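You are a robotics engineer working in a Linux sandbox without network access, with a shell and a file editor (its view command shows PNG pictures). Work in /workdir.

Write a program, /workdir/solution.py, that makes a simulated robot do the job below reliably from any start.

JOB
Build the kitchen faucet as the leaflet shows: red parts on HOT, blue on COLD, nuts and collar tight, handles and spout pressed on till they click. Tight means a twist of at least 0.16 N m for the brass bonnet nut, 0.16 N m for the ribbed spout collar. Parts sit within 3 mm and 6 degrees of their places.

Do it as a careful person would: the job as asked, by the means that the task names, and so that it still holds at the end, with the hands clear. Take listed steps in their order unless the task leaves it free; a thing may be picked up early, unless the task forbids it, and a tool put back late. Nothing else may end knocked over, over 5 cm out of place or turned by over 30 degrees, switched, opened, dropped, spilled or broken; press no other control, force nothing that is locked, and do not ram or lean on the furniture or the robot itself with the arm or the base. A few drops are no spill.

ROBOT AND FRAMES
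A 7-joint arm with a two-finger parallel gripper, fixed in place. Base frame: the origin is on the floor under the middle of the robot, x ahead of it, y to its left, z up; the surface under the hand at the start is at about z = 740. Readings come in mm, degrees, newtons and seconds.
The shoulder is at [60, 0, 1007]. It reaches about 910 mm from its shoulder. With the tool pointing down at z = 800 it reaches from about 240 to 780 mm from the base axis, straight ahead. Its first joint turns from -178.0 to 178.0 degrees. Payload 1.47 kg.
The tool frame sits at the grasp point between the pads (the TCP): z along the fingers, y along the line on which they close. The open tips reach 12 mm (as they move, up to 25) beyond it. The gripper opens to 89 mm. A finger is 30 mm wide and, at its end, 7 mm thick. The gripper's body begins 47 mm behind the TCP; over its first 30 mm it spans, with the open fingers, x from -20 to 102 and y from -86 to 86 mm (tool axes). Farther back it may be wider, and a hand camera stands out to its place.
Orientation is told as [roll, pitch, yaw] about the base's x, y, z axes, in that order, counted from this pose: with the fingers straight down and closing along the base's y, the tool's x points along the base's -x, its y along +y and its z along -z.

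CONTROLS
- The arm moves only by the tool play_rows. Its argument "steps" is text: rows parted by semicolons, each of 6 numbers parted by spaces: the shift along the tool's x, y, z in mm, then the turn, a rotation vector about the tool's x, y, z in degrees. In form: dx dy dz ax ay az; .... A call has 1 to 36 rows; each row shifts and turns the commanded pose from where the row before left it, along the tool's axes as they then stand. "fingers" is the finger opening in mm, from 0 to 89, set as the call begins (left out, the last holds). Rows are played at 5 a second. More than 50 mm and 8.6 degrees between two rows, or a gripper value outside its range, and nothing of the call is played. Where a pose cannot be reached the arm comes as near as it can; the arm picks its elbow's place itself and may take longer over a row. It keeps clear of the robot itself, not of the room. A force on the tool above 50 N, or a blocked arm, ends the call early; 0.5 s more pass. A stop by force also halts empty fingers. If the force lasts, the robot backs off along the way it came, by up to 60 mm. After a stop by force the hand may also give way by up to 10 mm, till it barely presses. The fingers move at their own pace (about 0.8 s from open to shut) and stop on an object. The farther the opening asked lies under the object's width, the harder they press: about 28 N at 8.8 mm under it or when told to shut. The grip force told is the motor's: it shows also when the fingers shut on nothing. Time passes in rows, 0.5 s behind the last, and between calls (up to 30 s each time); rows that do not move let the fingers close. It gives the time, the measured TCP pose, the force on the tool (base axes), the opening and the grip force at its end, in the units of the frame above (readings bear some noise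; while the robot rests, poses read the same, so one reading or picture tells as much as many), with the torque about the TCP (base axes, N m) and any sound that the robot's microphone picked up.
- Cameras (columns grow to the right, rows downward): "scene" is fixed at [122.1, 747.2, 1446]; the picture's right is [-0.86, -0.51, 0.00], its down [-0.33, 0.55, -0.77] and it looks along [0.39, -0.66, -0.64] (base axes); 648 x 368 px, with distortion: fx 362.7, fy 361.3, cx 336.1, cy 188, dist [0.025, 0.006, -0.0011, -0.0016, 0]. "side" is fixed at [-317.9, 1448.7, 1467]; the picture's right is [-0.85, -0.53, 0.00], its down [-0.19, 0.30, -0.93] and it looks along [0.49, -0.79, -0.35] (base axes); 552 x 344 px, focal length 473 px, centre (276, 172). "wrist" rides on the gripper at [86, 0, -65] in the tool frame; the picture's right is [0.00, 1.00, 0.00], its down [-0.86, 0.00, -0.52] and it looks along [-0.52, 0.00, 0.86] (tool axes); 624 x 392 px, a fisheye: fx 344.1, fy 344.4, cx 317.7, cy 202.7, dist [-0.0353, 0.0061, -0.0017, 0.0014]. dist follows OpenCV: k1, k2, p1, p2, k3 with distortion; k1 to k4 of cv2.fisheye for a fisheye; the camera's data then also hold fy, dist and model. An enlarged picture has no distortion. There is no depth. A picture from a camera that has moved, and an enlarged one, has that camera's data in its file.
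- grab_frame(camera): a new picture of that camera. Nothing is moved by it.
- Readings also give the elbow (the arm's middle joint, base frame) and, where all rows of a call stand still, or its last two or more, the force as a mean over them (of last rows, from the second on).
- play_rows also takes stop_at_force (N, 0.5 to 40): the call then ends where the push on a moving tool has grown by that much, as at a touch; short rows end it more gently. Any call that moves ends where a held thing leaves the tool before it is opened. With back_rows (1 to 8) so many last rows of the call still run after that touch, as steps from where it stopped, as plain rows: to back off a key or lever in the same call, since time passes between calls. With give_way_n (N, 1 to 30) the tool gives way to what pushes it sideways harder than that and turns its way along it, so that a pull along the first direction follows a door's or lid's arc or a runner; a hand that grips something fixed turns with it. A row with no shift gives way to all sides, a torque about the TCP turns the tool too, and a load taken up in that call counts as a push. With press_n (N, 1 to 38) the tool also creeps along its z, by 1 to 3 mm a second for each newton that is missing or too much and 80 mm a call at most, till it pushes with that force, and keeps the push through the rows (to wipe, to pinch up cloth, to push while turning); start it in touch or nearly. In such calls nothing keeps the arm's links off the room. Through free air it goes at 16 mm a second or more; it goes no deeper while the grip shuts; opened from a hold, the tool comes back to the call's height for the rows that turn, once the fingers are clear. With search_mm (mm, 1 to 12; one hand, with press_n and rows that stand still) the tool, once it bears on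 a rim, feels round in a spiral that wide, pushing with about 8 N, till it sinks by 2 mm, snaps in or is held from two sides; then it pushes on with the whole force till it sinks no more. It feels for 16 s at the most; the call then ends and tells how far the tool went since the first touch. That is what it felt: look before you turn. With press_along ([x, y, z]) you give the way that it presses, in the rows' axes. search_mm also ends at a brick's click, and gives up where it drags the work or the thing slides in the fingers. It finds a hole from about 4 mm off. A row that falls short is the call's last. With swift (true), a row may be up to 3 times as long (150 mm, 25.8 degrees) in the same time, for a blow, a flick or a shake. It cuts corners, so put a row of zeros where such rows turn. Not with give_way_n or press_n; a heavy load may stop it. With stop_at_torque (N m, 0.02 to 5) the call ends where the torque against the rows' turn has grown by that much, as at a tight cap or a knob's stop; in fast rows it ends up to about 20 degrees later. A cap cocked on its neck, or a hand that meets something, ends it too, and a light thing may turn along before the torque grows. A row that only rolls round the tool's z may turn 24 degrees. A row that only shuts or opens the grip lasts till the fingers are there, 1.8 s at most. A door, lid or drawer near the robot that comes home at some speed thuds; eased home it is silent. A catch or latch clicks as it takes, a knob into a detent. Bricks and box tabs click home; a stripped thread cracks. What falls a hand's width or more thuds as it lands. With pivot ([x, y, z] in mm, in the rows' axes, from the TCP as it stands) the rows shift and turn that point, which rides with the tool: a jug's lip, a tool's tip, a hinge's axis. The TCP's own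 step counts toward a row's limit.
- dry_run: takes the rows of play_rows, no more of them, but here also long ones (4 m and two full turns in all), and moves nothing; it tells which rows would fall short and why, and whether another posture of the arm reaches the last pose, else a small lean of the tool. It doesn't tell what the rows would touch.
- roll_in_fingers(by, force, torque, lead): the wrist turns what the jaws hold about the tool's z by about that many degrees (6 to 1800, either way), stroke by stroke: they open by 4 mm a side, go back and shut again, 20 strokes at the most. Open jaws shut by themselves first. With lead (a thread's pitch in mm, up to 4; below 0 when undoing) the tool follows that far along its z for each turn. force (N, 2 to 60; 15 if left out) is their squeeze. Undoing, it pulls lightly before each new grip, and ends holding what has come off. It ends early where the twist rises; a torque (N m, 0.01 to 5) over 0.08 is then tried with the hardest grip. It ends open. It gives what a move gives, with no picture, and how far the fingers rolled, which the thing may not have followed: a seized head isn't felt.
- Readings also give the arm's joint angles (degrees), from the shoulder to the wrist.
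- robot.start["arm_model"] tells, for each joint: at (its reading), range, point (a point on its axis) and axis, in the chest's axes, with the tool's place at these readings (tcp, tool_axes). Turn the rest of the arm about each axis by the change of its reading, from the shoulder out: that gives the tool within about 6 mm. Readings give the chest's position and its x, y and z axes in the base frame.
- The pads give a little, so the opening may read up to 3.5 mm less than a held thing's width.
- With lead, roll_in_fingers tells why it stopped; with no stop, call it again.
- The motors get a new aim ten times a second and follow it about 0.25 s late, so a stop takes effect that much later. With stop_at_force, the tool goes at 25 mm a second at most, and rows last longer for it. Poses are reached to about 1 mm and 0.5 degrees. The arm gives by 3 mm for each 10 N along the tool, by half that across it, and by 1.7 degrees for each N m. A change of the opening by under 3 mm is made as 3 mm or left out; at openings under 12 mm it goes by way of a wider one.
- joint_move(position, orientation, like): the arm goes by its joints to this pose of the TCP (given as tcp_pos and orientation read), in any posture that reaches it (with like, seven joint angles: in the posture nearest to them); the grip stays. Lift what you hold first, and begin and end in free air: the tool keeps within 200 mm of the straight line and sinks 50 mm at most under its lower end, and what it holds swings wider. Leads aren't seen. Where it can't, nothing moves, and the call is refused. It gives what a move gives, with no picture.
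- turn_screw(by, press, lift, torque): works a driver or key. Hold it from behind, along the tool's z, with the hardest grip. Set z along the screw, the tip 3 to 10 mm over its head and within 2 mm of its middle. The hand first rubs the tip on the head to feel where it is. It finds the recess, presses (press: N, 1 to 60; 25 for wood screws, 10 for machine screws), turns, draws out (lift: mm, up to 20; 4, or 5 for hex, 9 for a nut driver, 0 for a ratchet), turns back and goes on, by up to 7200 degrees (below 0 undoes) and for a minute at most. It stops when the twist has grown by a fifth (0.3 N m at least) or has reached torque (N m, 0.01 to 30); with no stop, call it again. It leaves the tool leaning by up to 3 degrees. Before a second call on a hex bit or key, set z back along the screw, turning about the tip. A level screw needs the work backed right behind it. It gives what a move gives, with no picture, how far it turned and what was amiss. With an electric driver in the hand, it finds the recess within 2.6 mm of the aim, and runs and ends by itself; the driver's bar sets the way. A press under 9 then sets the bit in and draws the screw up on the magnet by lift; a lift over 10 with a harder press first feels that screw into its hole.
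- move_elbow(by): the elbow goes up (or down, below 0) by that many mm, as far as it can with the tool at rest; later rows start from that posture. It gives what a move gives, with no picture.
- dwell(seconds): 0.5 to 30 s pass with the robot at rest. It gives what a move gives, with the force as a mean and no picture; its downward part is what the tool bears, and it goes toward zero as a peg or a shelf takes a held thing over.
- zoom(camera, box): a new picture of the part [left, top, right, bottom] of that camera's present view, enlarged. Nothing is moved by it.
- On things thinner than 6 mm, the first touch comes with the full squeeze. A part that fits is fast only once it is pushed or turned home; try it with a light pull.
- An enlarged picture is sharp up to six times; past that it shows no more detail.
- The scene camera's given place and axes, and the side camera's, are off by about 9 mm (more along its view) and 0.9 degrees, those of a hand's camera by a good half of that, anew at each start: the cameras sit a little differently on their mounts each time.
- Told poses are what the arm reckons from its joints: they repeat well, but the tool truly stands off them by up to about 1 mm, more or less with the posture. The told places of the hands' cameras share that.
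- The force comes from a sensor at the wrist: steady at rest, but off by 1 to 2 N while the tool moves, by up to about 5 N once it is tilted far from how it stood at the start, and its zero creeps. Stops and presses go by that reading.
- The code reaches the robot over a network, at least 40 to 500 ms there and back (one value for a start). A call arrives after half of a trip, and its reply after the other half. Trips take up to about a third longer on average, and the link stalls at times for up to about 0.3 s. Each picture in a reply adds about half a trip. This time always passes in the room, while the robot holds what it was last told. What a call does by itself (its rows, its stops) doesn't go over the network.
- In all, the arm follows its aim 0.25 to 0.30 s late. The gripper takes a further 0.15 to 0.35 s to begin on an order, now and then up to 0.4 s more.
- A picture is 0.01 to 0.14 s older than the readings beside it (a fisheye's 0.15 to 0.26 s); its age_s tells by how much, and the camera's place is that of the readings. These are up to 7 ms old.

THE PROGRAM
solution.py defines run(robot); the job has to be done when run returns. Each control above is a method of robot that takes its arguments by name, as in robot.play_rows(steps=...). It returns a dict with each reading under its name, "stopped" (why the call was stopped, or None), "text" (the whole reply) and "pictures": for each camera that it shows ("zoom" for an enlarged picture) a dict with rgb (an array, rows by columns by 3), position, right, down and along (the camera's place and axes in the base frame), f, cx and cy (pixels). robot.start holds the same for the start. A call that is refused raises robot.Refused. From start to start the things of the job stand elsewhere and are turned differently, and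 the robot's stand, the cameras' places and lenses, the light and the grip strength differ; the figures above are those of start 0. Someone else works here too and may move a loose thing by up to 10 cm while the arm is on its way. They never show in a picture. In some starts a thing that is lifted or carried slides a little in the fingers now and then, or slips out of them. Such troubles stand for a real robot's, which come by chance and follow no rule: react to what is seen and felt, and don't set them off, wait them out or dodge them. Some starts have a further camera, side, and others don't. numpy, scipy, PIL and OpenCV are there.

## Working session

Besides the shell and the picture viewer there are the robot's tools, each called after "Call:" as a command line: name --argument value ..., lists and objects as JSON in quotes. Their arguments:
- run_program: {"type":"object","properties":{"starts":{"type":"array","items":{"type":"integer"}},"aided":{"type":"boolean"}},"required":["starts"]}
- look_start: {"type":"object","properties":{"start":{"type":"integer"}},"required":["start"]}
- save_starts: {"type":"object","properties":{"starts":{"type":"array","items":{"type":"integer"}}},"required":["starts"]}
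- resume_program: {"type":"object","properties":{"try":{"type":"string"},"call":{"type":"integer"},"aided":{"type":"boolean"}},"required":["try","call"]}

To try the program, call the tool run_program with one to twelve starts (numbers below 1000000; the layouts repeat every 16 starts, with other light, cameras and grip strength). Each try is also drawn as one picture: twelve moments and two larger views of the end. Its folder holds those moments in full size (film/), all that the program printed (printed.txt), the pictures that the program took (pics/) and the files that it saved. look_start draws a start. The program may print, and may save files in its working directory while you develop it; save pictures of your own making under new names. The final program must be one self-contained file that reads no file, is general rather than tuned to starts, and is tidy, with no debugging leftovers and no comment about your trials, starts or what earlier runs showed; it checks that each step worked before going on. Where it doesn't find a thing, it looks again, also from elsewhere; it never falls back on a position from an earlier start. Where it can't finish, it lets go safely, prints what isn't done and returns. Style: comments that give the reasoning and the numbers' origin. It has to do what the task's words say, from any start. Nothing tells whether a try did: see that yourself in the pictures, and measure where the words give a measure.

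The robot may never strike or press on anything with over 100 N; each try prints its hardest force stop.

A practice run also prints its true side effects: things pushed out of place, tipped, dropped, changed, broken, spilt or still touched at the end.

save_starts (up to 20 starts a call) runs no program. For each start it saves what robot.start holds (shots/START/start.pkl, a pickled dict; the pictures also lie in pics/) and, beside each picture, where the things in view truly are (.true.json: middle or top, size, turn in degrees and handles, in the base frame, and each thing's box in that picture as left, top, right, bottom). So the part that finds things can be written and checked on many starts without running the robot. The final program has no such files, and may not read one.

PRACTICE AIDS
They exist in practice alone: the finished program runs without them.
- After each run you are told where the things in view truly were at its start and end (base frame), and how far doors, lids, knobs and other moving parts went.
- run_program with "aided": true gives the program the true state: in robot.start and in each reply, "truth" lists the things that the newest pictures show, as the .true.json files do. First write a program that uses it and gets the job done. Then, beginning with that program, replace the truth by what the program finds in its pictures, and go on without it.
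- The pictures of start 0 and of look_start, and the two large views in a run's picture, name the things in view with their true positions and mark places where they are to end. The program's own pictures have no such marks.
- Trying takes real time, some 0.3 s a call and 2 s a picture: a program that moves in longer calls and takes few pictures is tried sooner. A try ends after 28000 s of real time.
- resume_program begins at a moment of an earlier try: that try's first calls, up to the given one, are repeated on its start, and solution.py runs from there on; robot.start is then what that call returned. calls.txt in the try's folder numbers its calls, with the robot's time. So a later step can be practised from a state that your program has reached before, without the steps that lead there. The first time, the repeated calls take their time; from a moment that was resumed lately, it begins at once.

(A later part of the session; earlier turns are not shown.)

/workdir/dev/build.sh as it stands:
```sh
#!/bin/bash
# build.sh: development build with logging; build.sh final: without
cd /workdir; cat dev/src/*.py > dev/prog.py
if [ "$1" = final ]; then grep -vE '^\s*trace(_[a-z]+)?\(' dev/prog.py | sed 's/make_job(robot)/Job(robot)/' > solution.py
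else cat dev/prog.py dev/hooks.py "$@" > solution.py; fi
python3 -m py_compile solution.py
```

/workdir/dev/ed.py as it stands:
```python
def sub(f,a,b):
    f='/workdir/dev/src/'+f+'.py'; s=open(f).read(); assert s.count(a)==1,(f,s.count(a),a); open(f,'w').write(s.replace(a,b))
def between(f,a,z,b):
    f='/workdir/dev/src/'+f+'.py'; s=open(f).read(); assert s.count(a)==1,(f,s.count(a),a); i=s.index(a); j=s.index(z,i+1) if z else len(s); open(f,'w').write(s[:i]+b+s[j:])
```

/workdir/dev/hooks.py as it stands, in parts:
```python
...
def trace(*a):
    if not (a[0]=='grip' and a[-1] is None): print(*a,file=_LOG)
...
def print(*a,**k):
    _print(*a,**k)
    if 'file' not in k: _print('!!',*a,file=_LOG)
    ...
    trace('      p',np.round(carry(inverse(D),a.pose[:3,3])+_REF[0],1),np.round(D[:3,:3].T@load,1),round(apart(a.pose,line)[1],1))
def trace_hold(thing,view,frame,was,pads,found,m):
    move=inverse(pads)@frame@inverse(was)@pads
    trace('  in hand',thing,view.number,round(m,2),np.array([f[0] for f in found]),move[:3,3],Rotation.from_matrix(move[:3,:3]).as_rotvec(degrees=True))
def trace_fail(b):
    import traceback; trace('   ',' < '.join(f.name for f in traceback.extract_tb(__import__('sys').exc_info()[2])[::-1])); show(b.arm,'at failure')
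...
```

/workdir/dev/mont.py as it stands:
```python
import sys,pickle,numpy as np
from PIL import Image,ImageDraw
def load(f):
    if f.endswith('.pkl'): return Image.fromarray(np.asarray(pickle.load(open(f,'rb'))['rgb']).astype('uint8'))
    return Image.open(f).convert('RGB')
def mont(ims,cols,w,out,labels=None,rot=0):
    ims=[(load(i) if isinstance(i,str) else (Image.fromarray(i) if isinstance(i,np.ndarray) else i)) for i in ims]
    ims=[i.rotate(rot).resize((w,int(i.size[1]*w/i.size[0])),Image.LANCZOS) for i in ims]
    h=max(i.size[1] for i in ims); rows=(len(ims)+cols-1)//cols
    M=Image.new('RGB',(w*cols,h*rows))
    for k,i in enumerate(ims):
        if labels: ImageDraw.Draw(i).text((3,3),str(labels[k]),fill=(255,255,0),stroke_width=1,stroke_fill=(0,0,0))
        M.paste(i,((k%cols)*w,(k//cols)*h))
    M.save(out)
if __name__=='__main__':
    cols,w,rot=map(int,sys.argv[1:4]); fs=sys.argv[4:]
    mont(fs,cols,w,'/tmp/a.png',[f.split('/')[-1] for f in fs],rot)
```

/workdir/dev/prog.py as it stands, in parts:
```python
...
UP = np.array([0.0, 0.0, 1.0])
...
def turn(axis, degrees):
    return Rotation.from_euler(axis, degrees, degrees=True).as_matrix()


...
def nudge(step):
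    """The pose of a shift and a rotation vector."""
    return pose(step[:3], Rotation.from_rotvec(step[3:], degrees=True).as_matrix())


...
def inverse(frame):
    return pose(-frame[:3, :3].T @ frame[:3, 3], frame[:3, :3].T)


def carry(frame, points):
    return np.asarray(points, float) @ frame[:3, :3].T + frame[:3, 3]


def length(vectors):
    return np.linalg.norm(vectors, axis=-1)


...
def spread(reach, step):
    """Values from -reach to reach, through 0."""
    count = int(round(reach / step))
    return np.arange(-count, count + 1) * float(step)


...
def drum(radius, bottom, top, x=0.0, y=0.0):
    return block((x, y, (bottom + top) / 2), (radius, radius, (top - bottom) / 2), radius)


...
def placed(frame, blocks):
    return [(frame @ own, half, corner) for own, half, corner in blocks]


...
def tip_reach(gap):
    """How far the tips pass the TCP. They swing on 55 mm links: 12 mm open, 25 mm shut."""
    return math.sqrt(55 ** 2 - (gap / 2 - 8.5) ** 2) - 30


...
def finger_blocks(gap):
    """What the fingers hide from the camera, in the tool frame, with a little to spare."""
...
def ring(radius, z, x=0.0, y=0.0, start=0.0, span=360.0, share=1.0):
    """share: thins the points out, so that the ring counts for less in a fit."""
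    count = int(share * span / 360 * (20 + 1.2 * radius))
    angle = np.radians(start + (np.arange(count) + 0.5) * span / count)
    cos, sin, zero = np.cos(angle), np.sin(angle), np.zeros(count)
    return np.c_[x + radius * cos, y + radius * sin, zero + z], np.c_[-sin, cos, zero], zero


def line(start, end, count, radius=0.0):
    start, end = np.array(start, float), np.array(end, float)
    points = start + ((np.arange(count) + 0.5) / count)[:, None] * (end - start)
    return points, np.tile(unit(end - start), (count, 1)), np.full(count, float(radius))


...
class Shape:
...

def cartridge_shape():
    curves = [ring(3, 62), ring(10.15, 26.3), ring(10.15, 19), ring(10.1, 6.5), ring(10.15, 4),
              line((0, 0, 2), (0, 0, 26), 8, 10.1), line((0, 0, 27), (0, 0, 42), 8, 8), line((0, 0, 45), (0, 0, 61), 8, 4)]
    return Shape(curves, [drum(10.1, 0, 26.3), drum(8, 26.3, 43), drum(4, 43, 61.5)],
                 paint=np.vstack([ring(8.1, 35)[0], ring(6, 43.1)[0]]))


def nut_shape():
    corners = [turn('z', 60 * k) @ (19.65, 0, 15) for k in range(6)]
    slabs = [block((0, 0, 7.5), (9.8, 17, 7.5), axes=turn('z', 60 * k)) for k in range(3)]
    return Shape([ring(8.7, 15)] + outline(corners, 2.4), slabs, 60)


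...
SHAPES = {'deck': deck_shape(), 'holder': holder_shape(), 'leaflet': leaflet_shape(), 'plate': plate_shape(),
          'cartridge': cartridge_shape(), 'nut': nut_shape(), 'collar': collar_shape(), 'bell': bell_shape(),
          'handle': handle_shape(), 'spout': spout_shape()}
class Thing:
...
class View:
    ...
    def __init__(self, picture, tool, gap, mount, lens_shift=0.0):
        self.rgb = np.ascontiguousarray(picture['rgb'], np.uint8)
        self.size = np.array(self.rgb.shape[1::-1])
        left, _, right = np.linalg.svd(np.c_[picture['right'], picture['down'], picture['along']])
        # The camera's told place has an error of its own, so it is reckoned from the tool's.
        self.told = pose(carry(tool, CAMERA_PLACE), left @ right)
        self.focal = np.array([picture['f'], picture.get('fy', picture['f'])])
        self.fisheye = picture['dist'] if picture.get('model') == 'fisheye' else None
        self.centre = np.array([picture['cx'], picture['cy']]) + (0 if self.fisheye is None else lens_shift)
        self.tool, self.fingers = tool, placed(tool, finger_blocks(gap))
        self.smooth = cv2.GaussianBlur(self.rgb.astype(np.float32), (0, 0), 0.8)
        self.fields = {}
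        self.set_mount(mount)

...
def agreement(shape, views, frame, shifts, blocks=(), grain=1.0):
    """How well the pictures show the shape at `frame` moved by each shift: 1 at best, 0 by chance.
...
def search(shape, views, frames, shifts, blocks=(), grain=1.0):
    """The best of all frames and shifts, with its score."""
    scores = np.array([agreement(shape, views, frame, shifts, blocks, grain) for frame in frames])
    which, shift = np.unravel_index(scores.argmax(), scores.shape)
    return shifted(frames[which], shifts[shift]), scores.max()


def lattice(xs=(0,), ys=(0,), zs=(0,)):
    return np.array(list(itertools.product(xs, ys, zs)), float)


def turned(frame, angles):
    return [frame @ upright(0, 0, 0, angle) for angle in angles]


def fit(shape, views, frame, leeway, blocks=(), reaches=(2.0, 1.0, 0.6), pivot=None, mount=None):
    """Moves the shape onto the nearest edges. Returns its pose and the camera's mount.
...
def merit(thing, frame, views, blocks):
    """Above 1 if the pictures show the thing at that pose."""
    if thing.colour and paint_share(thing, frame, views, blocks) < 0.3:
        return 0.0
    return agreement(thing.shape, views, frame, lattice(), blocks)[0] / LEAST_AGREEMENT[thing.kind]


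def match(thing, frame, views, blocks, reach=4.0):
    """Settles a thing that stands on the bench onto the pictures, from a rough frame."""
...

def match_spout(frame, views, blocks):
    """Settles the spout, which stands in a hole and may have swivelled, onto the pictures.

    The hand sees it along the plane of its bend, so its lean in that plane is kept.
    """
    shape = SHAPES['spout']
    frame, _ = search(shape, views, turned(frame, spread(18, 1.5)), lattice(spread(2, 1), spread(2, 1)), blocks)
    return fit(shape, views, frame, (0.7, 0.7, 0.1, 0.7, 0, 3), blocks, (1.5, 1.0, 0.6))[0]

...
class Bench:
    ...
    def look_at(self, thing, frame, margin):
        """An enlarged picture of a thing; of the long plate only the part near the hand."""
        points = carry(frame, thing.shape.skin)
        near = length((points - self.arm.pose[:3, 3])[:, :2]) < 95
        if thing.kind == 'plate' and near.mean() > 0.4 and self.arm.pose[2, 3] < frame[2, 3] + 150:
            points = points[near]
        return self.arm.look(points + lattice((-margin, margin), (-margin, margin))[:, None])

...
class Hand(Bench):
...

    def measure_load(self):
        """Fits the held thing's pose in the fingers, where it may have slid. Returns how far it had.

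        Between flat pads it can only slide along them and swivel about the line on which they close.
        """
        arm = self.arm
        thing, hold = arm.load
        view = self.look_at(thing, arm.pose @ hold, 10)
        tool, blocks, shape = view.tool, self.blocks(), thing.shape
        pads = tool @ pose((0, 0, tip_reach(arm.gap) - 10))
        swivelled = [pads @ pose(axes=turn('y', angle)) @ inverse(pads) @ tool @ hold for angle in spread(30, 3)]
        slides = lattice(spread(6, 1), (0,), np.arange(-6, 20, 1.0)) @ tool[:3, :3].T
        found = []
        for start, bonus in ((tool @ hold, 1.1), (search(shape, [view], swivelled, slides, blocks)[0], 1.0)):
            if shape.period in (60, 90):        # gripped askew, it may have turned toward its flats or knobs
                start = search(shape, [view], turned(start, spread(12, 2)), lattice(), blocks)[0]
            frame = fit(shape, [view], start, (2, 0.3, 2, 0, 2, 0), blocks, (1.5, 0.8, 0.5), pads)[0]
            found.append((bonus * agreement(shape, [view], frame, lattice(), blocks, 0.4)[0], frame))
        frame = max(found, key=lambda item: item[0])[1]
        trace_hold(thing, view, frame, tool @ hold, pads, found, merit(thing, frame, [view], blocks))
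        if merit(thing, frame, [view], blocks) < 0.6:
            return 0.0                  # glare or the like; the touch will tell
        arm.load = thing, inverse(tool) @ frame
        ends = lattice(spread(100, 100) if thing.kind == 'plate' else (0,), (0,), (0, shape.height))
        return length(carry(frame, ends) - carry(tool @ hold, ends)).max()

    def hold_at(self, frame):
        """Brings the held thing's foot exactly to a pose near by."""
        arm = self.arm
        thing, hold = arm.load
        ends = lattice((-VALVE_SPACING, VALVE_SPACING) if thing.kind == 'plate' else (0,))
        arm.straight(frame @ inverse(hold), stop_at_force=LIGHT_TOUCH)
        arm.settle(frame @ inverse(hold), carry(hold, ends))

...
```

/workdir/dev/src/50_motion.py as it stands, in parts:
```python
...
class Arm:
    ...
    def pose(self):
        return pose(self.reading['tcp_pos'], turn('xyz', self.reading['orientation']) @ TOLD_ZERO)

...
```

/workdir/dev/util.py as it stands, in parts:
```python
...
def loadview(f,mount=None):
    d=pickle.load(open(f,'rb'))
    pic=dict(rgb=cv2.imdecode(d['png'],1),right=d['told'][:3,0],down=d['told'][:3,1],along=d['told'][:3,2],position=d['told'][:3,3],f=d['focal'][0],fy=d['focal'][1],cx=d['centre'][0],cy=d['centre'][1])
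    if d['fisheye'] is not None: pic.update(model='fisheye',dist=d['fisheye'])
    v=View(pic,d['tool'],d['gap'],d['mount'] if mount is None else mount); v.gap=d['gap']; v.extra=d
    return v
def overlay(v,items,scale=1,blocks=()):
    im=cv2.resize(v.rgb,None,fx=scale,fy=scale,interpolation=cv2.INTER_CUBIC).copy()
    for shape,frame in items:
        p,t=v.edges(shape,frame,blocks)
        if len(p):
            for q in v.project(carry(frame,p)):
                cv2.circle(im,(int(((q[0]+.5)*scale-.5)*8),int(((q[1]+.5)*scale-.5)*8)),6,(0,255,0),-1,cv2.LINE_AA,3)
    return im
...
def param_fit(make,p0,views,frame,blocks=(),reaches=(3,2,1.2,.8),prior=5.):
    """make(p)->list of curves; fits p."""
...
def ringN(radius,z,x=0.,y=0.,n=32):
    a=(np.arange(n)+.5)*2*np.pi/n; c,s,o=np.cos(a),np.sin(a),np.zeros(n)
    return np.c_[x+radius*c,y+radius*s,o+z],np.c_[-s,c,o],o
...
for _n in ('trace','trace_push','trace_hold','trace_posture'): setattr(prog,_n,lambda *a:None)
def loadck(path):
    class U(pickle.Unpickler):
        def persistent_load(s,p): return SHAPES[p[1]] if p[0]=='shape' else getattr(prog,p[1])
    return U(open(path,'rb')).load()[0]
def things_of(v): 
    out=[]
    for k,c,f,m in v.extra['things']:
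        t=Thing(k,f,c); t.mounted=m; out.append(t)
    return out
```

```bash
cd /workdir && grep -vE '^      [pq]' runs/030_start51/log.txt | sed -n '/CK step1/,$p' | head -30 | cut -c1-220; echo; grep -vE '^      [pq]' runs/030_start48/log.txt | grep -B6 -A6 'slipped out' | head -40 | cut -c1-220; echo;  grep -vE '^      [pq]' runs/029_start44/log.txt | grep -B8 -A3 'slipped out' | head -40 | cut -c1-220
```

```text
CK step1 call 179 t 265.7 real 542
grip red cartridge 21.0 (20, 16, 30, np.float64(20.0))
grip red cartridge 21.0 (20, 16, 30, np.float64(20.0))
unwind [  73.   -0. -132.   83.   -0.   97.   31.] 283.9
close red cartridge 42 2.94 [ 0.43 -2.4   0.  ] 0.0
grip red cartridge 21.0 (20, 16, 30, np.float64(20.0))
unwind [  68.   -0. -126.   83.   -0.   97.   31.] 302.2
close red cartridge 43 2.94 [-0.02  0.18  0.  ] 0.0
close red cartridge 44 3.07 [-0.1  -0.32  0.  ] 0.0
  in hand red cartridge 45 2.86 [0.51 0.51] [ 3.08  0.08 18.15] [  0.   -18.56  -0.  ]
!! red cartridge: the red cartridge slid in the fingers
    take < mount < fit_part
  ## at failure 335.0 [461.1, -650.0, 880.8] [-0.2, 38.7, 90.0] F [0.5, -0.3, 0.0] M [0.04, 0.09, -0.06] gap 29.6 
grip red cartridge 21.0 (20, 16, 30, np.float64(20.0))
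grip red cartridge 21.0 (20, 16, 30, np.float64(20.0))
unwind [  54.   -1. -111.   82.   -2.   97.   32.] 347.8
close red cartridge 46 0.0 [-5.2   2.31  0.  ] 0.0
checked red cartridge 51 [ 467.45 -705.67] 2.01
grip red cartridge 33.2 (30, 16, 30, np.float64(30.0))
close red cartridge 52 1.64 [-1.56 -4.07  0.  ] 0.0
grip red cartridge 45.2 (40, 16, 30, np.float64(40.0))
close red cartridge 53 1.36 [-0.13 -1.53  0.  ] 0.0
close red cartridge 54 1.48 [2.16 5.03 0.  ] 0.0
!! red cartridge: the red cartridge is not where it was
    reach_in < grasp < take < mount < fit_part
  ## at failure 415.0 [464.3, -699.7, 872.7] [-0.1, 40.2, 75.4] F [1.5, -0.5, -0.4] M [0.01, 0.21, -0.17] gap 29.6 
grip red cartridge 33.2 (30, 16, 30, np.float64(30.0))
grip red cartridge 33.2 (30, 16, 30, np.float64(30.0))
close red cartridge 55 1.59 [-1.76 -3.64  0.  ] 0.0
grip red cartridge 45.2 (40, 16, 30, np.float64(40.0))

grip blue handle 0.2 (0, 45, 59, 0)
moving aside blue handle
grip blue handle 0.4 (0, 45, 59, 0)
close blue handle 216 2.72 [-0.9  -1.26  0.  ] 0.1
close blue handle 217 2.22 [-0.04  0.12  0.  ] 0.1
  ## play_rows 2194.1 [349.3, 25.0, 796.9] [0.2, 0.3, 179.8] F [0.6, -0.9, 0.5] M [0.08, 0.09, 0.01] gap 33.5 ['stopped in row 2: the held thing left the tool; the commanded pose is now the measured one']
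!! red handle: the blue handle slipped out of the fingers
    call < _call2 < play < straight < take < move_aside < make_room < mount < fit_part
  ## at failure 2194.1 [349.3, 25.0, 796.9] [0.2, 0.3, 179.8] F [0.6, -0.9, 0.5] M [0.08, 0.09, 0.01] gap 33.5 ['stopped in row 2: the held thing left the tool; the commanded pose is now the measured one']
grip blue handle 0.2 (0, 45, 59, 0)
moving aside blue handle
grip blue handle 0.5 (0, 45, 59, 0)
close blue handle 221 2.46 [-0.4   0.52  0.  ] 2.9

inspect red handle 82 2.1 [ 0.2   0.2  52.66] -89.9
CK step9 call 728 t 1035.3 real 2155
grip blue handle 63.3 (-30, 58, 72, np.float64(60.0))
grip blue handle 63.3 (-30, 58, 72, np.float64(60.0))
close blue handle 83 2.26 [2.54 0.15 0.  ] 1.5
grip blue handle 66.6 (-40, 58, 72, np.float64(60.0))
close blue handle 84 2.22 [-0.29 -0.51  0.  ] 0.1
  in hand blue handle 85 0.0 [0.62 0.57] [ 1.06  0.06 -1.94] [ 0. -0.  0.]
!! blue handle: the blue handle slipped out of the fingers
    call < _call2 < take_posture < keep_posture < travel < bring_over < mount < fit_part
  ## at failure 1082.0 [354.5, 299.8, 978.0] [-0.4, -40.5, -57.3] F [0.0, -1.1, 1.3] M [0.23, 0.06, 0.03] gap 46.0 ['heard: thud', 'stopped: the held thing left the tool; the commanded pose is now the measured one']
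  ## play_rows 1086.3 [322.0, 285.7, 942.1] [0.2, 30.0, -165.0] F [1.0, -1.3, 0.4] M [0.17, 0.11, 0.12] gap 88.8 ['heard: thud']
```

```bash
cd /workdir/dev && cat > x.py <<'E'
from util import *
ims=[]
for n in (44,45,46,51):
    v=loadview(f'/workdir/runs/030_start51/view{n:03d}.pkl'); items=[]
    if n==45:
        k,c,h=v.extra['load']; print(v.gap); items=[(SHAPES[k],v.tool@h)]
        pads=v.tool@pose((0,0,tip_reach(v.gap)-10)); mv=nudge(np.array([3.08,.08,18.15,0,-18.56,0])); items=[(SHAPES[k],pads@mv@inverse(pads)@v.tool@h)]
    im=overlay(v,items); cv2.imwrite(f'/tmp/v{n}.png',im[...,::-1]); ims.append(f'/tmp/v{n}.png')
os.system('python3 mont.py 4 400 0 '+' '.join(ims))
E
python3 x.py; grep -n -A12 '^20[0-9] ' ../runs/030_start51/calls.txt | head -30 | tr '\n' ';'
```

```text
16.0
200:200 314.7 s zoom;201:201 317.0 s play_rows;202:202 318.8 s play_rows;203:203 322.6 s play_rows;204:204 323.7 s dwell;205:205 323.8 s zoom;206:206 327.6 s play_rows;207:207 328.6 s play_rows;208:208 329.4 s play_rows;209:209 331.2 s play_rows;210-210 335.0 s play_rows;211-211 343.0 s play_rows;212-212 344.0 s play_rows;213-213 347.0 s play_rows;214-214 347.8 s play_rows;215-215 350.9 s joint_move;216-216 354.5 s play_rows;217-217 355.3 s play_rows;218-218 356.6 s dwell;219-219 356.7 s zoom;220-220 358.7 s play_rows;221-221 360.0 s move_elbow;
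```

View /tmp/a.png

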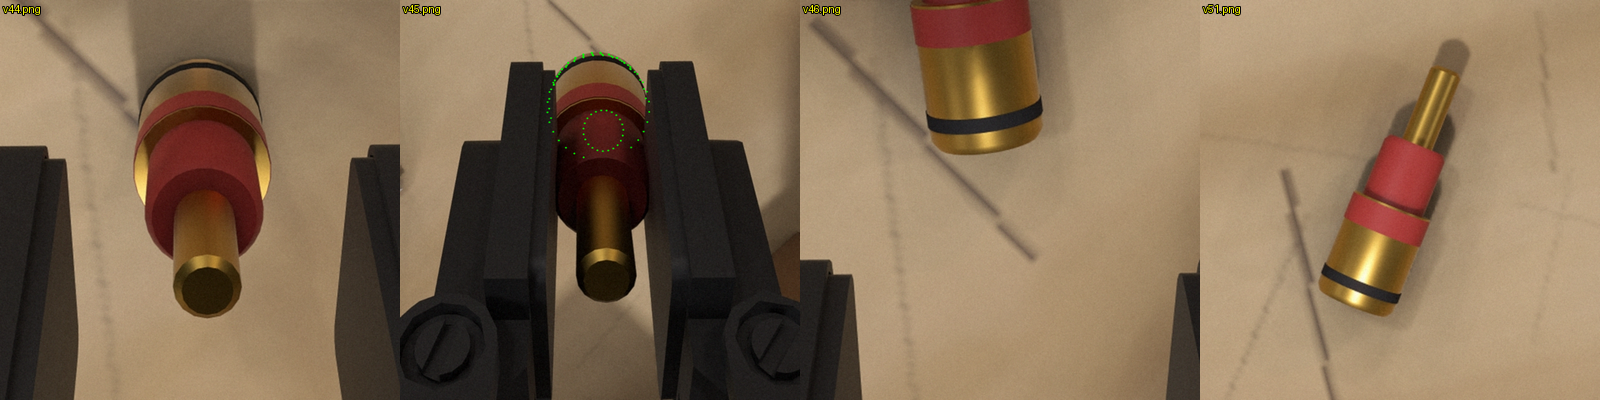

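```bash
cd /workdir/dev && cat > x.py <<'E'
from util import *
import re
ims=[]
for d,n in (('029_start44',72),('030_start44',73),('030_start48',159),('028_start32',78),('028_start40',34),('030_start46',106),('029_start49',65),('026_start2',31)):
    try: v=loadview(f'/workdir/runs/{d}/view{n:03d}.pkl'); k,c,h=v.extra['load']
    except Exception as e: print(d,e); continue
    l=[l for l in open(f'/workdir/runs/{d}/log.txt') if re.match(rf'\s+in hand .* {n} ',l)][0]; print(d,v.gap,l.strip())
    m=re.search(r'\] \[(.*?)\] \[(.*?)\]',l); mv=nudge(np.array((m[1]+' '+m[2]).split(),float))
    pads=v.tool@pose((0,0,tip_reach(v.gap)-10))
    im=overlay(v,[(SHAPES[k],pads@mv@inverse(pads)@v.tool@h)]); f=f'/tmp/v{d[4:]}_{n}.png'; cv2.imwrite(f,im[...,::-1]); ims.append(f)
os.system('python3 mont.py 4 400 0 '+' '.join(ims))
E
python3 x.py
```

```text
029_start44 46.4 in hand bell 72 1.6 [-0.01  0.81] [-3.16  0.02 16.86] [ 0.    0.08 -0.  ]
030_start44 37.6 in hand collar 73 1.15 [-0.05  0.68] [ 0.5   0.15 13.49] [-0.   -0.46 -0.  ]
030_start48 44.8 in hand blue handle 159 2.19 [0.06 0.59] [ 0.56  0.14 13.09] [-0.   -1.61  0.  ]
028_start32 58.0 in hand red handle 78 1.89 [0.21 0.37] [-3.04  0.41 -1.3 ] [ 0.   27.38  0.  ]
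028_start40 15.7 in hand red cartridge 34 2.75 [0.42 0.63] [-4.44 -0.04  3.84] [-0.  11.9  0. ]
030_start46 57.6 in hand blue handle 106 2.58 [0.18 0.57] [-2.14 -0.01  5.11] [-0.    0.03  0.  ]
029_start49 49.2 in hand bell 65 1.5 [0.05 0.73] [-0.14 -0.1   4.87] [-0.   -1.49  0.  ]
026_start2 15.8 in hand red cartridge 31 3.01 [0.56 0.7 ] [-0.62 -0.07  1.9 ] [0.   8.34 0.  ]
```

View /tmp/a.png

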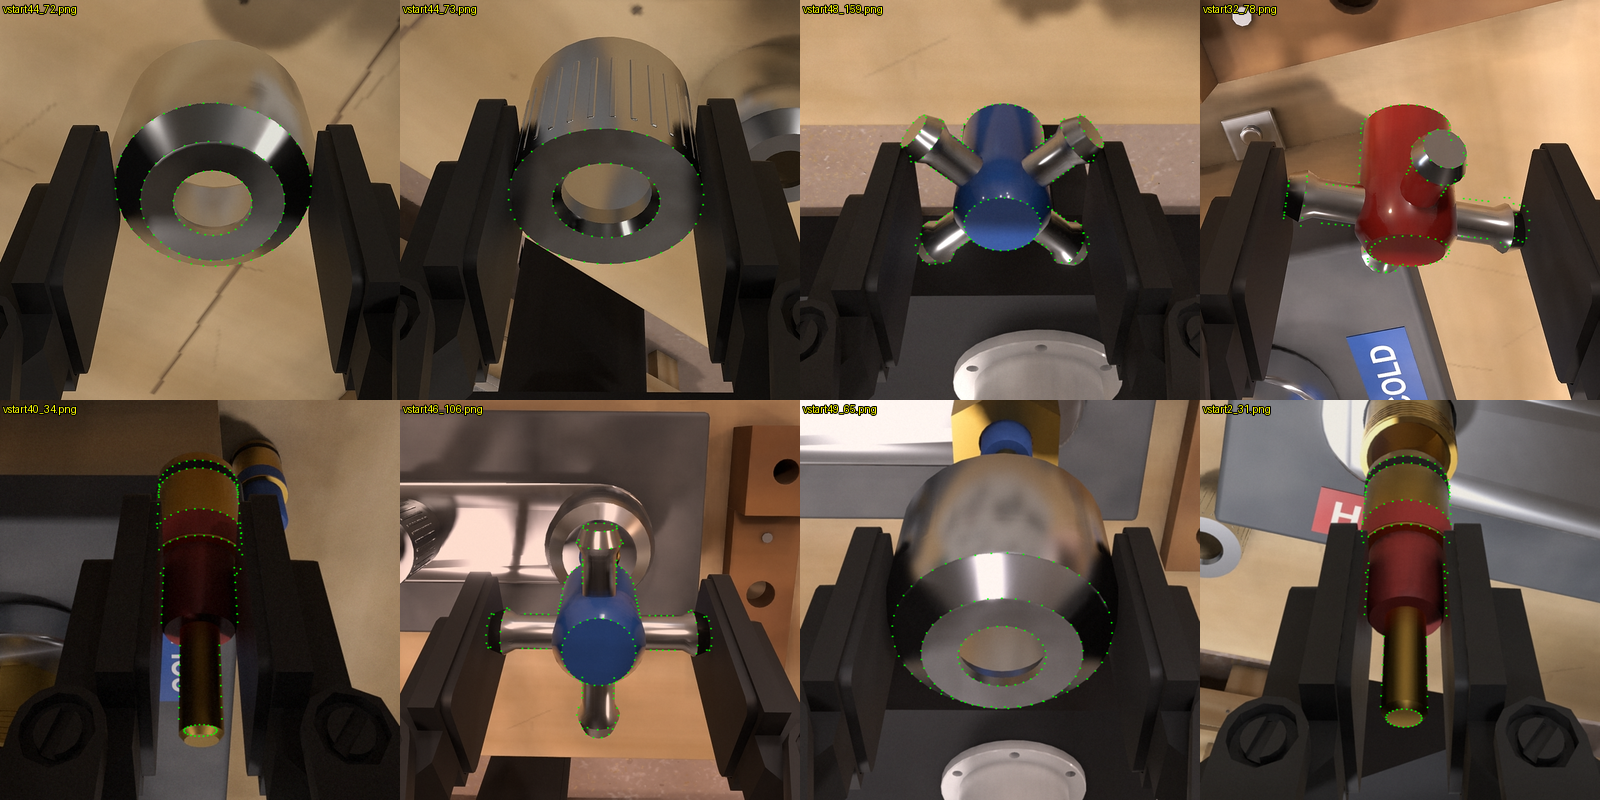

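```bash
cd /workdir/dev && cat > x.py <<'E'
from util import *
# fit more cartridge edges on close views of standing cartridges
import re
V=[];F=[];B=[]
for d in ('030_start44','030_start46','030_start47','030_start55','030_start48','030_start54','029_start49'):
    for l in open(f'/workdir/runs/{d}/log.txt'):
        m=re.match(r'close (red|blue) cartridge (\d+)',l)
        if m:
            v=loadview(f'/workdir/runs/{d}/view{int(m[2]):03d}.pkl')
            if 'things' not in v.extra: continue
            th=things_of(v); t=[t for t in th if t.kind=='cartridge' and t.colour==m[1]][0]
            bl=[b for o in th if o is not t for b in o.blocks]
            f=match(t,t.frame,[v],bl,5); V.append(v);F.append(f);B.append(bl+placed(f,t.shape.blocks))
print(len(V))
for name,p0 in (('top',(3,62)),('top outer',(4,61)),('stem root',(4,43)),('neck top',(8,43)),('neck root',(8,26.3)),('body top',(10.15,26.3)),('band',(10.15,19))):
    p=param_fit(lambda p:[ringN(p[0],p[1])],p0,V,F,B,reaches=(.8,.5,.4),prior=1.)
    sh=Shape([ring(*p)],SHAPES['cartridge'].blocks)
    print(name,p,np.array([agreement(sh,[v],f,lattice(),b[:-3],.4)[0] for v,f,b in zip(V,F,B)])[:12])
ims=[]
for i in (0,3,9,14):
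    cv2.imwrite(f'/tmp/v{i}.png',overlay(V[i],[(SHAPES['cartridge'],F[i])])[...,::-1]); ims.append(f'/tmp/v{i}.png')
os.system('python3 mont.py 4 450 0 '+' '.join(ims))
E
python3 x.py
```

```text
28
top [ 2.99 61.86] [0.87 0.82 0.59 0.35 0.83 0.64 0.88 0.87 0.68 0.65 0.64 0.53]
top outer [ 3.98 60.8 ] [0.57 0.67 0.69 0.71 0.68 0.77 0.66 0.66 0.65 0.7  0.75 0.8 ]
stem root [ 4.03 42.05] [0.56 0.6  0.81 0.81 0.78 0.79 0.6  0.57 0.82 0.75 0.66 0.42]
neck top [ 7.24 42.49] [0.63 0.71 0.62 0.64 0.68 0.44 0.63 0.59 0.66 0.54 0.58 0.62]
neck root [ 8.03 26.12] [0.73 0.75 0.91 0.91 0.87 0.84 0.82 0.79 0.89 0.89 0.85 0.74]
body top [ 9.99 26.04] [0.68 0.71 0.81 0.78 0.78 0.66 0.82 0.78 0.82 0.76 0.82 0.67]
band [10.22 19.08] [0.76 0.8  0.9  0.88 0.89 0.95 0.8  0.85 0.9  0.95 0.75 0.77]
```

View /tmp/a.png

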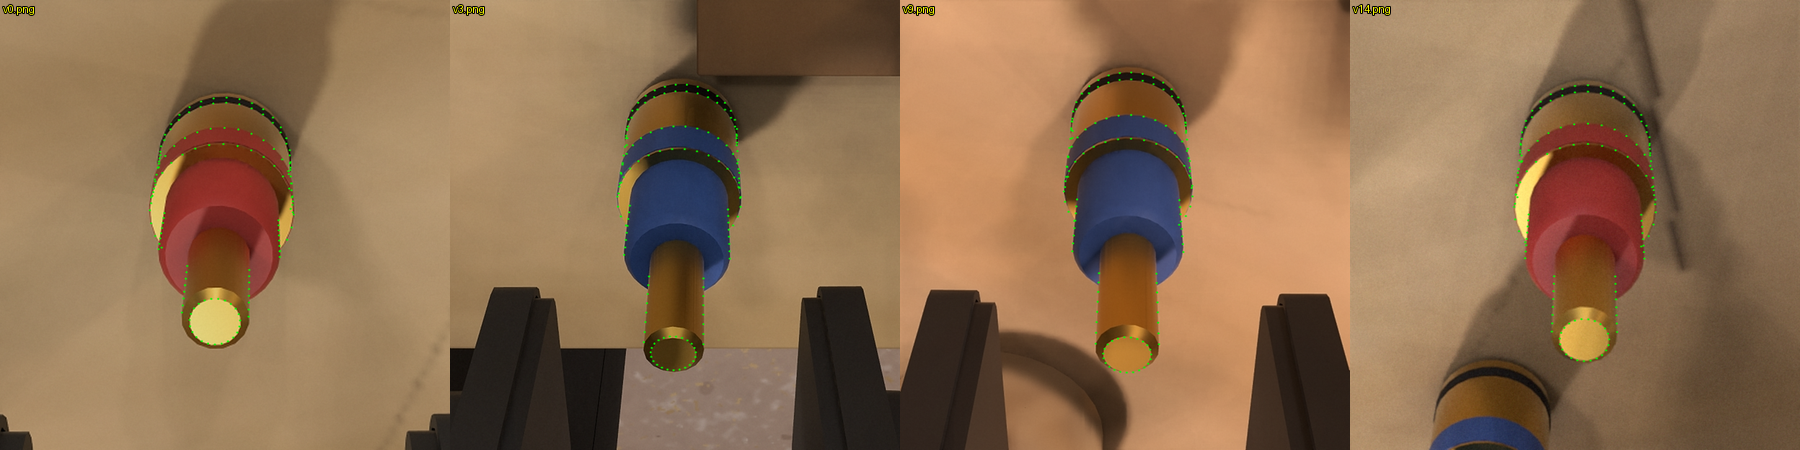

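```bash
cd /workdir/dev && python3 - <<'E'
from ed import *
between('30_shapes','def cartridge_shape():','def nut_shape','''def cartridge_shape():
    rings = ((10.15, 4), (10.1, 6.5), (10.2, 19), (10, 26.1), (8, 26.1), (7.1, 42), (4, 42), (4, 60.8), (3, 61.9))
    bars = ((2, 26, 10.1), (27, 41, 8), (44, 60, 4))
    curves = [ring(*sizes) for sizes in rings] + [line(low * UP, high * UP, 8, radius) for low, high, radius in bars]
    return Shape(curves, [drum(10.1, 0, 26), drum(8, 26, 42), drum(4, 42, 61.5)],
                 paint=np.vstack([ring(8.1, 35)[0], ring(6, 42.1)[0]]))


''')
between('80_hand','    def measure_load(self):','    def hold_at','''    def measure_load(self):
        """Fits the held thing's pose in the fingers, where it may have slid. Returns how far it had."""
        arm = self.arm
        thing, hold = arm.load
        view, blocks = self.look_at(thing, arm.pose @ hold, 10), self.blocks()
        was = view.tool @ hold
        frame = match_held(thing, was, view, blocks)
        trace_hold(thing, view, frame, was, merit(thing, frame, [view], blocks))
        if merit(thing, frame, [view], blocks) < 0.6:
            return 0.0                  # glare or the like; the touch will tell
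        arm.load = thing, inverse(view.tool) @ frame
        ends = lattice(spread(100, 100) if thing.kind == 'plate' else (0,), (0,), (0, thing.shape.height))
        return length(carry(frame, ends) - carry(was, ends)).max()

''')
sub('45_finding','def match_spout(','''def match_held(thing, frame, view, blocks):
    """Settles a thing in the fingers onto a picture, from where it was last.

    Between flat pads it can only slide along them and swivel about the line on which they close.
    """
    shape, pads = thing.shape, view.tool @ pose((0, 0, tip_reach(view.gap) - 10))
    swivelled = [pads @ pose(axes=turn('y', angle)) @ inverse(pads) @ frame for angle in spread(30, 3)]
    slides = lattice(spread(6, 1), (0,), np.arange(-6, 20, 1.0)) @ pads[:3, :3].T
    found = []
    # A pose far from the last one has to fit clearly better.
    for start, bonus in ((frame, 1.15), (search(shape, [view], swivelled, slides, blocks)[0], 1.0)):
        if shape.period in (60, 90):        # gripped askew, it may have turned toward its flats or knobs
            start = search(shape, [view], turned(start, spread(12, 2)), lattice(), blocks)[0]
        settled = fit(shape, [view], start, (2, 0.3, 2, 0, 2, 0), blocks, (1.5, 0.8, 0.5), pads)[0]
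        found.append((bonus * agreement(shape, [view], settled, lattice(), blocks, 0.4)[0], settled))
    trace_found(view, found)
    return max(found, key=lambda item: item[0])[1]


def match_spout(''')
sub('40_vision',"self.tool, self.fingers = tool, placed(tool, finger_blocks(gap))","self.tool, self.gap, self.fingers = tool, gap, placed(tool, finger_blocks(gap))")
s=open('hooks.py').read()
i=s.index('def trace_hold'); j=s.index('def trace_fail')
s=s[:i]+'''def trace_found(view,found): view.found=found
def trace_hold(thing,view,frame,was,m):
    pads=view.tool@pose((0,0,tip_reach(view.gap)-10)); move=inverse(pads)@frame@inverse(was)@pads
    trace('  in hand',thing,view.number,round(m,2),np.array([f[0] for f in view.found]),move[:3,3],Rotation.from_matrix(move[:3,:3]).as_rotvec(degrees=True))
'''+s[j:]
open('hooks.py','w').write(s)
s=open('util.py').read()
s=s.replace("def loadck","prog.trace_found=lambda v,f:setattr(v,'found',f)\ndef loadck")
open('util.py','w').write(s)
E
./build.sh; cat > held.py <<'E'
from util import *
import re
kind=sys.argv[1]
for d in sorted(glob.glob('/workdir/runs/02[89]_*')+glob.glob('/workdir/runs/030_*'))[int(sys.argv[2])::2]:
    if d[-11:] in ('030_start38','030_start45','030_start62'): continue
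    last=-9; out=[]
    for l in open(d+'/log.txt'):
        m=re.match(rf'\s+in hand .*{kind} (\d+)',l)
        if not m: continue
        n=int(m[1]); v=loadview(f'{d}/view{n:03d}.pkl'); k,c,h=v.extra['load']
        if n==last+1: h=hold
        t=Thing(k,None,c); bl=[b for o in things_of(v) if (o.kind,o.colour)!=(k,c) for b in o.blocks] if 'things' in v.extra else []
        f=match_held(t,v.tool@h,v,bl); hold=inverse(v.tool)@f; last=n
        pads=v.tool@pose((0,0,tip_reach(v.gap)-10)); mv=inverse(pads)@f@inverse(v.tool@h)@pads; r=Rotation.from_matrix(mv[:3,:3]).as_rotvec(degrees=True)
        out.append(f'#{n} {v.found[0][0]/1.15:.2f}/{v.found[1][0]:.2f} ({mv[0,3]:.1f},{mv[2,3]:.1f},{r[1]:.0f})')
    if out: print(d[14:],*out,flush=True)
E
time (python3 held.py cartridge 0 > /tmp/g0 & python3 held.py cartridge 1 > /tmp/g1; wait); cat /tmp/g0 /tmp/g1 | cut -c1-230
```

```text
028_start32 #39 0.61/0.61 (-0.1,0.5,0) #40 0.57/0.57 (-0.1,0.0,0) #46 0.68/0.68 (-0.4,0.9,0) #47 0.65/0.65 (-0.0,-0.0,-0)
028_start37 #31 0.65/0.65 (-0.1,-0.3,-0) #32 0.65/0.65 (-0.1,-0.0,0) #36 0.64/0.64 (-0.6,0.7,0) #37 0.61/0.61 (0.1,-0.1,-0)
028_start39 #39 0.64/0.64 (0.6,0.4,0) #40 0.55/0.24 (-0.2,0.1,0) #44 0.65/0.65 (0.4,0.4,-0) #45 0.62/0.62 (0.2,-0.4,-0)
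028_start41 #34 0.51/0.52 (-0.2,0.2,0) #35 0.52/0.52 (0.0,-0.0,-0) #39 0.60/0.60 (-0.1,0.0,0) #40 0.62/0.62 (0.0,0.0,0)
028_start43 #33 0.54/0.54 (-0.2,0.6,-0) #34 0.56/0.56 (0.2,-0.1,-0) #38 0.58/0.58 (-0.0,0.5,0) #39 0.54/0.54 (0.2,-0.1,-0)
029_start2 #34 0.41/0.59 (-0.3,1.1,8) #35 0.56/0.56 (0.2,-0.0,-0) #38 0.61/0.61 (-0.0,0.4,-0) #39 0.54/0.31 (-0.1,0.1,0)
029_start44 #37 0.62/0.62 (0.4,-1.1,0) #38 0.62/0.62 (0.1,-0.3,-0) #45 0.66/0.66 (0.3,-1.2,-0) #46 0.64/0.64 (-0.2,0.5,0)
029_start49 #32 0.69/0.69 (-0.7,0.7,1) #33 0.59/0.59 (-0.0,-0.1,-0) #37 0.66/0.66 (-0.1,0.6,0) #38 0.63/0.63 (-0.4,0.2,0)
030_start47 #40 0.56/0.56 (-0.3,0.4,0) #41 0.54/0.25 (0.0,-0.1,-0) #45 0.62/0.62 (0.3,-0.0,-0) #46 0.62/0.62 (-0.3,0.3,0)
030_start51 #45 0.59/0.59 (1.8,-0.6,-1)
030_start55 #39 0.64/0.64 (-0.0,0.6,0) #40 0.56/0.23 (-0.1,-0.1,-0) #45 0.68/0.68 (0.3,0.4,-0) #46 0.63/0.63 (0.2,-0.1,-0)
028_start35 #34 0.60/0.60 (0.3,0.6,-0) #35 0.56/0.40 (-0.1,-0.1,-0) #39 0.64/0.64 (0.0,0.3,-0) #40 0.68/0.68 (-0.0,0.1,0)
028_start40 #34 0.26/0.52 (-0.8,-0.1,10) #35 0.54/0.54 (0.4,0.0,-0) #36 0.51/0.51 (-0.1,-0.0,-0) #40 0.71/0.71 (0.7,0.2,-0) #41 0.63/0.63 (-0.0,0.2,0)
028_start42 #45 0.67/0.67 (-0.1,0.4,0) #46 0.60/0.26 (-0.0,-0.1,-0) #50 0.62/0.62 (-0.2,0.6,0) #51 0.61/0.61 (-0.1,0.1,0)
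029_start26 #37 0.63/0.63 (-0.3,0.4,1) #38 0.56/0.56 (0.3,-0.3,-0) #43 0.63/0.63 (-0.1,0.8,0) #44 0.62/0.62 (-0.0,-0.1,-0)
029_start42 #37 0.67/0.67 (-0.3,0.4,0) #38 0.56/0.56 (-0.2,0.0,0) #42 0.64/0.64 (-0.4,0.6,0) #43 0.57/0.57 (0.1,-0.1,-0)
029_start45 #46 0.64/0.64 (0.2,0.6,-0) #47 0.58/0.21 (-0.1,0.0,0) #51 0.63/0.63 (-0.2,1.0,0) #52 0.60/0.60 (-0.1,-0.3,-0)
029_start47 #37 0.56/0.56 (0.0,0.2,0) #38 0.56/0.56 (0.2,-0.1,-0) #42 0.63/0.63 (0.2,0.2,0) #43 0.64/0.64 (-0.2,-0.0,-0)
029_start52 #33 0.62/0.62 (-0.3,0.5,0) #34 0.59/0.59 (0.1,-0.2,-0) #38 0.64/0.64 (0.0,0.2,-0) #39 0.58/0.58 (0.2,0.0,0)
030_start44 #43 0.65/0.65 (0.6,-0.8,1) #44 0.64/0.64 (0.2,0.0,0) #50 0.67/0.67 (0.4,-0.9,0) #51 0.60/0.60 (0.0,0.1,0)
030_start46 #29 0.61/0.61 (-0.4,0.3,0) #30 0.64/0.64 (-0.0,0.1,0) #48 0.64/0.64 (0.4,0.2,0) #49 0.59/0.59 (-0.1,-0.0,0) #54 0.63/0.63 (-0.4,0.3,0) #55 0.61/0.61 (0.1,-0.0,-0)
030_start48 #44 0.58/0.58 (-0.5,0.5,1) #45 0.51/0.26 (-0.0,-0.1,0) #50 0.67/0.67 (-0.8,0.1,1) #51 0.56/0.56 (0.3,-0.1,-0)
030_start54 #34 0.55/0.55 (-0.2,-0.0,0) #35 0.53/0.53 (-0.0,0.2,0) #40 0.66/0.66 (-0.5,0.4,0) #41 0.62/0.62 (0.2,0.1,0)
real	0m24.530s
user	0m42.054s
sys	0m0.259s
```

```bash
cd /workdir/dev && sed -i "s|^        out.append(f'#|        if len(sys.argv)<4 or max(abs(mv[0,3]),abs(mv[2,3]))>2 or abs(r[1])>3 or max(f[0] for f in v.found)<.42: out.append(f'#|" held.py && for k in nut collar bell handle spout plate; do echo "== $k"; (python3 held.py $k 0 a > /tmp/g0 & python3 held.py $k 1 a > /tmp/g1; wait); cat /tmp/g0 /tmp/g1 | cut -c1-200; done
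```

```text
== nut
029_start49 #49 0.16/0.79 (-0.1,3.7,-0)
030_start46 #68 0.18/0.77 (-0.0,2.4,-0)
== collar
030_start44 #73 -0.05/0.68 (0.5,13.5,-0)
== bell
029_start44 #72 -0.01/0.81 (-3.2,16.9,0)
029_start49 #65 0.05/0.73 (-0.1,4.9,-1)
== handle
028_start32 #78 0.20/0.39 (-3.5,-0.8,27)
030_start44 #103 0.16/0.61 (0.1,5.2,-0)
030_start46 #106 0.16/0.57 (-2.1,5.1,0)
030_start48 #129 0.33/0.33 (-0.3,0.4,-0) #130 0.33/0.37 (1.3,-1.1,0) #159 0.05/0.59 (0.6,13.1,-2)
== spout
028_start39 #87 0.47/0.44 (-1.1,2.8,-0)
030_start47 #84 0.53/0.49 (1.4,3.2,-1)
030_start55 #83 0.56/0.51 (2.1,5.1,-2)
028_start40 #93 0.48/0.49 (1.1,-4.8,-0)
029_start26 #85 0.36/0.38 (0.1,0.3,0)
029_start42 #84 0.56/0.57 (-2.8,-0.1,1)
029_start52 #87 0.33/0.59 (0.7,1.0,4)
030_start44 #95 0.57/0.54 (0.6,3.2,-1)
030_start46 #93 0.59/0.60 (1.6,3.6,-1)
== plate
028_start45 #38 0.12/0.48 (-3.6,3.9,3) #39 0.23/0.47 (-1.4,-0.4,3) #40 0.23/0.53 (0.0,-0.6,4) #41 0.10/0.66 (2.2,-3.6,6)
029_start38 #28 0.38/0.74 (-0.2,2.0,-4)
```

```bash
cd /workdir && grep -vE '^      [pq]|^grip|^unwind' runs/030_start54/log.txt | grep -B9 -A14 'bell is not where' | head -60 | cut -c1-170
```

```text
  in hand bell 81 1.46 [0.76 0.69] [-0.08 -0.08  0.01] [ 0.   -0.04  0.  ]
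moving aside bell
close bell 83 1.77 [-0.21 -0.09  0.  ] 0.0
close bell 84 1.65 [-0.12  0.23  0.  ] 0.0
  in hand bell 85 1.46 [0.76 0.69] [-0.39 -0.32  0.35] [-0.   -0.23  0.  ]
  in hand bell 86 1.44 [0.75 0.68] [ 0.01  0.09 -0.01] [ 0.    0.03 -0.  ]
moving aside bell
close bell 88 1.78 [ 0.49 -0.53  0.  ] 0.0
close bell 89 0.27 [0.35 0.03 0.  ] 0.0
!! collar: the bell is not where it was
    reach_in < grasp < take < move_aside < make_room < mount < fit_part
  ## at failure 1164.2 [167.4, 472.6, 845.4] [0.0, 0.1, -105.1] F [-0.7, -0.3, 0.2] M [0.04, -0.13, 0.02] gap 62.5 
moving aside bell
close bell 91 0.19 [7.09 0.28 0.  ] 0.0
close bell 95 1.54 [-0.05  0.5   0.  ] 0.0
close bell 96 1.77 [ 0.15 -0.31  0.  ] 0.0
  in hand bell 97 1.53 [0.84 0.76] [1.04 0.11 1.58] [-0.   -1.78 -0.  ]
  in hand bell 98 1.66 [0.88 0.8 ] [0.13 0.03 0.17] [ 0.    0.07 -0.  ]
moving aside bell
gone bell
close bell 100 1.85 [-0.98 -0.95  0.  ] 0.0
!! collar: no grip for the bell
    approach < take < move_aside < make_room < mount < fit_part
  ## at failure 1294.3 [-23.4, 471.4, 897.4] [-0.6, 59.7, -118.2] F [-0.8, -0.2, -0.3] M [0.03, -0.08, -0.08] gap 88.4 
```

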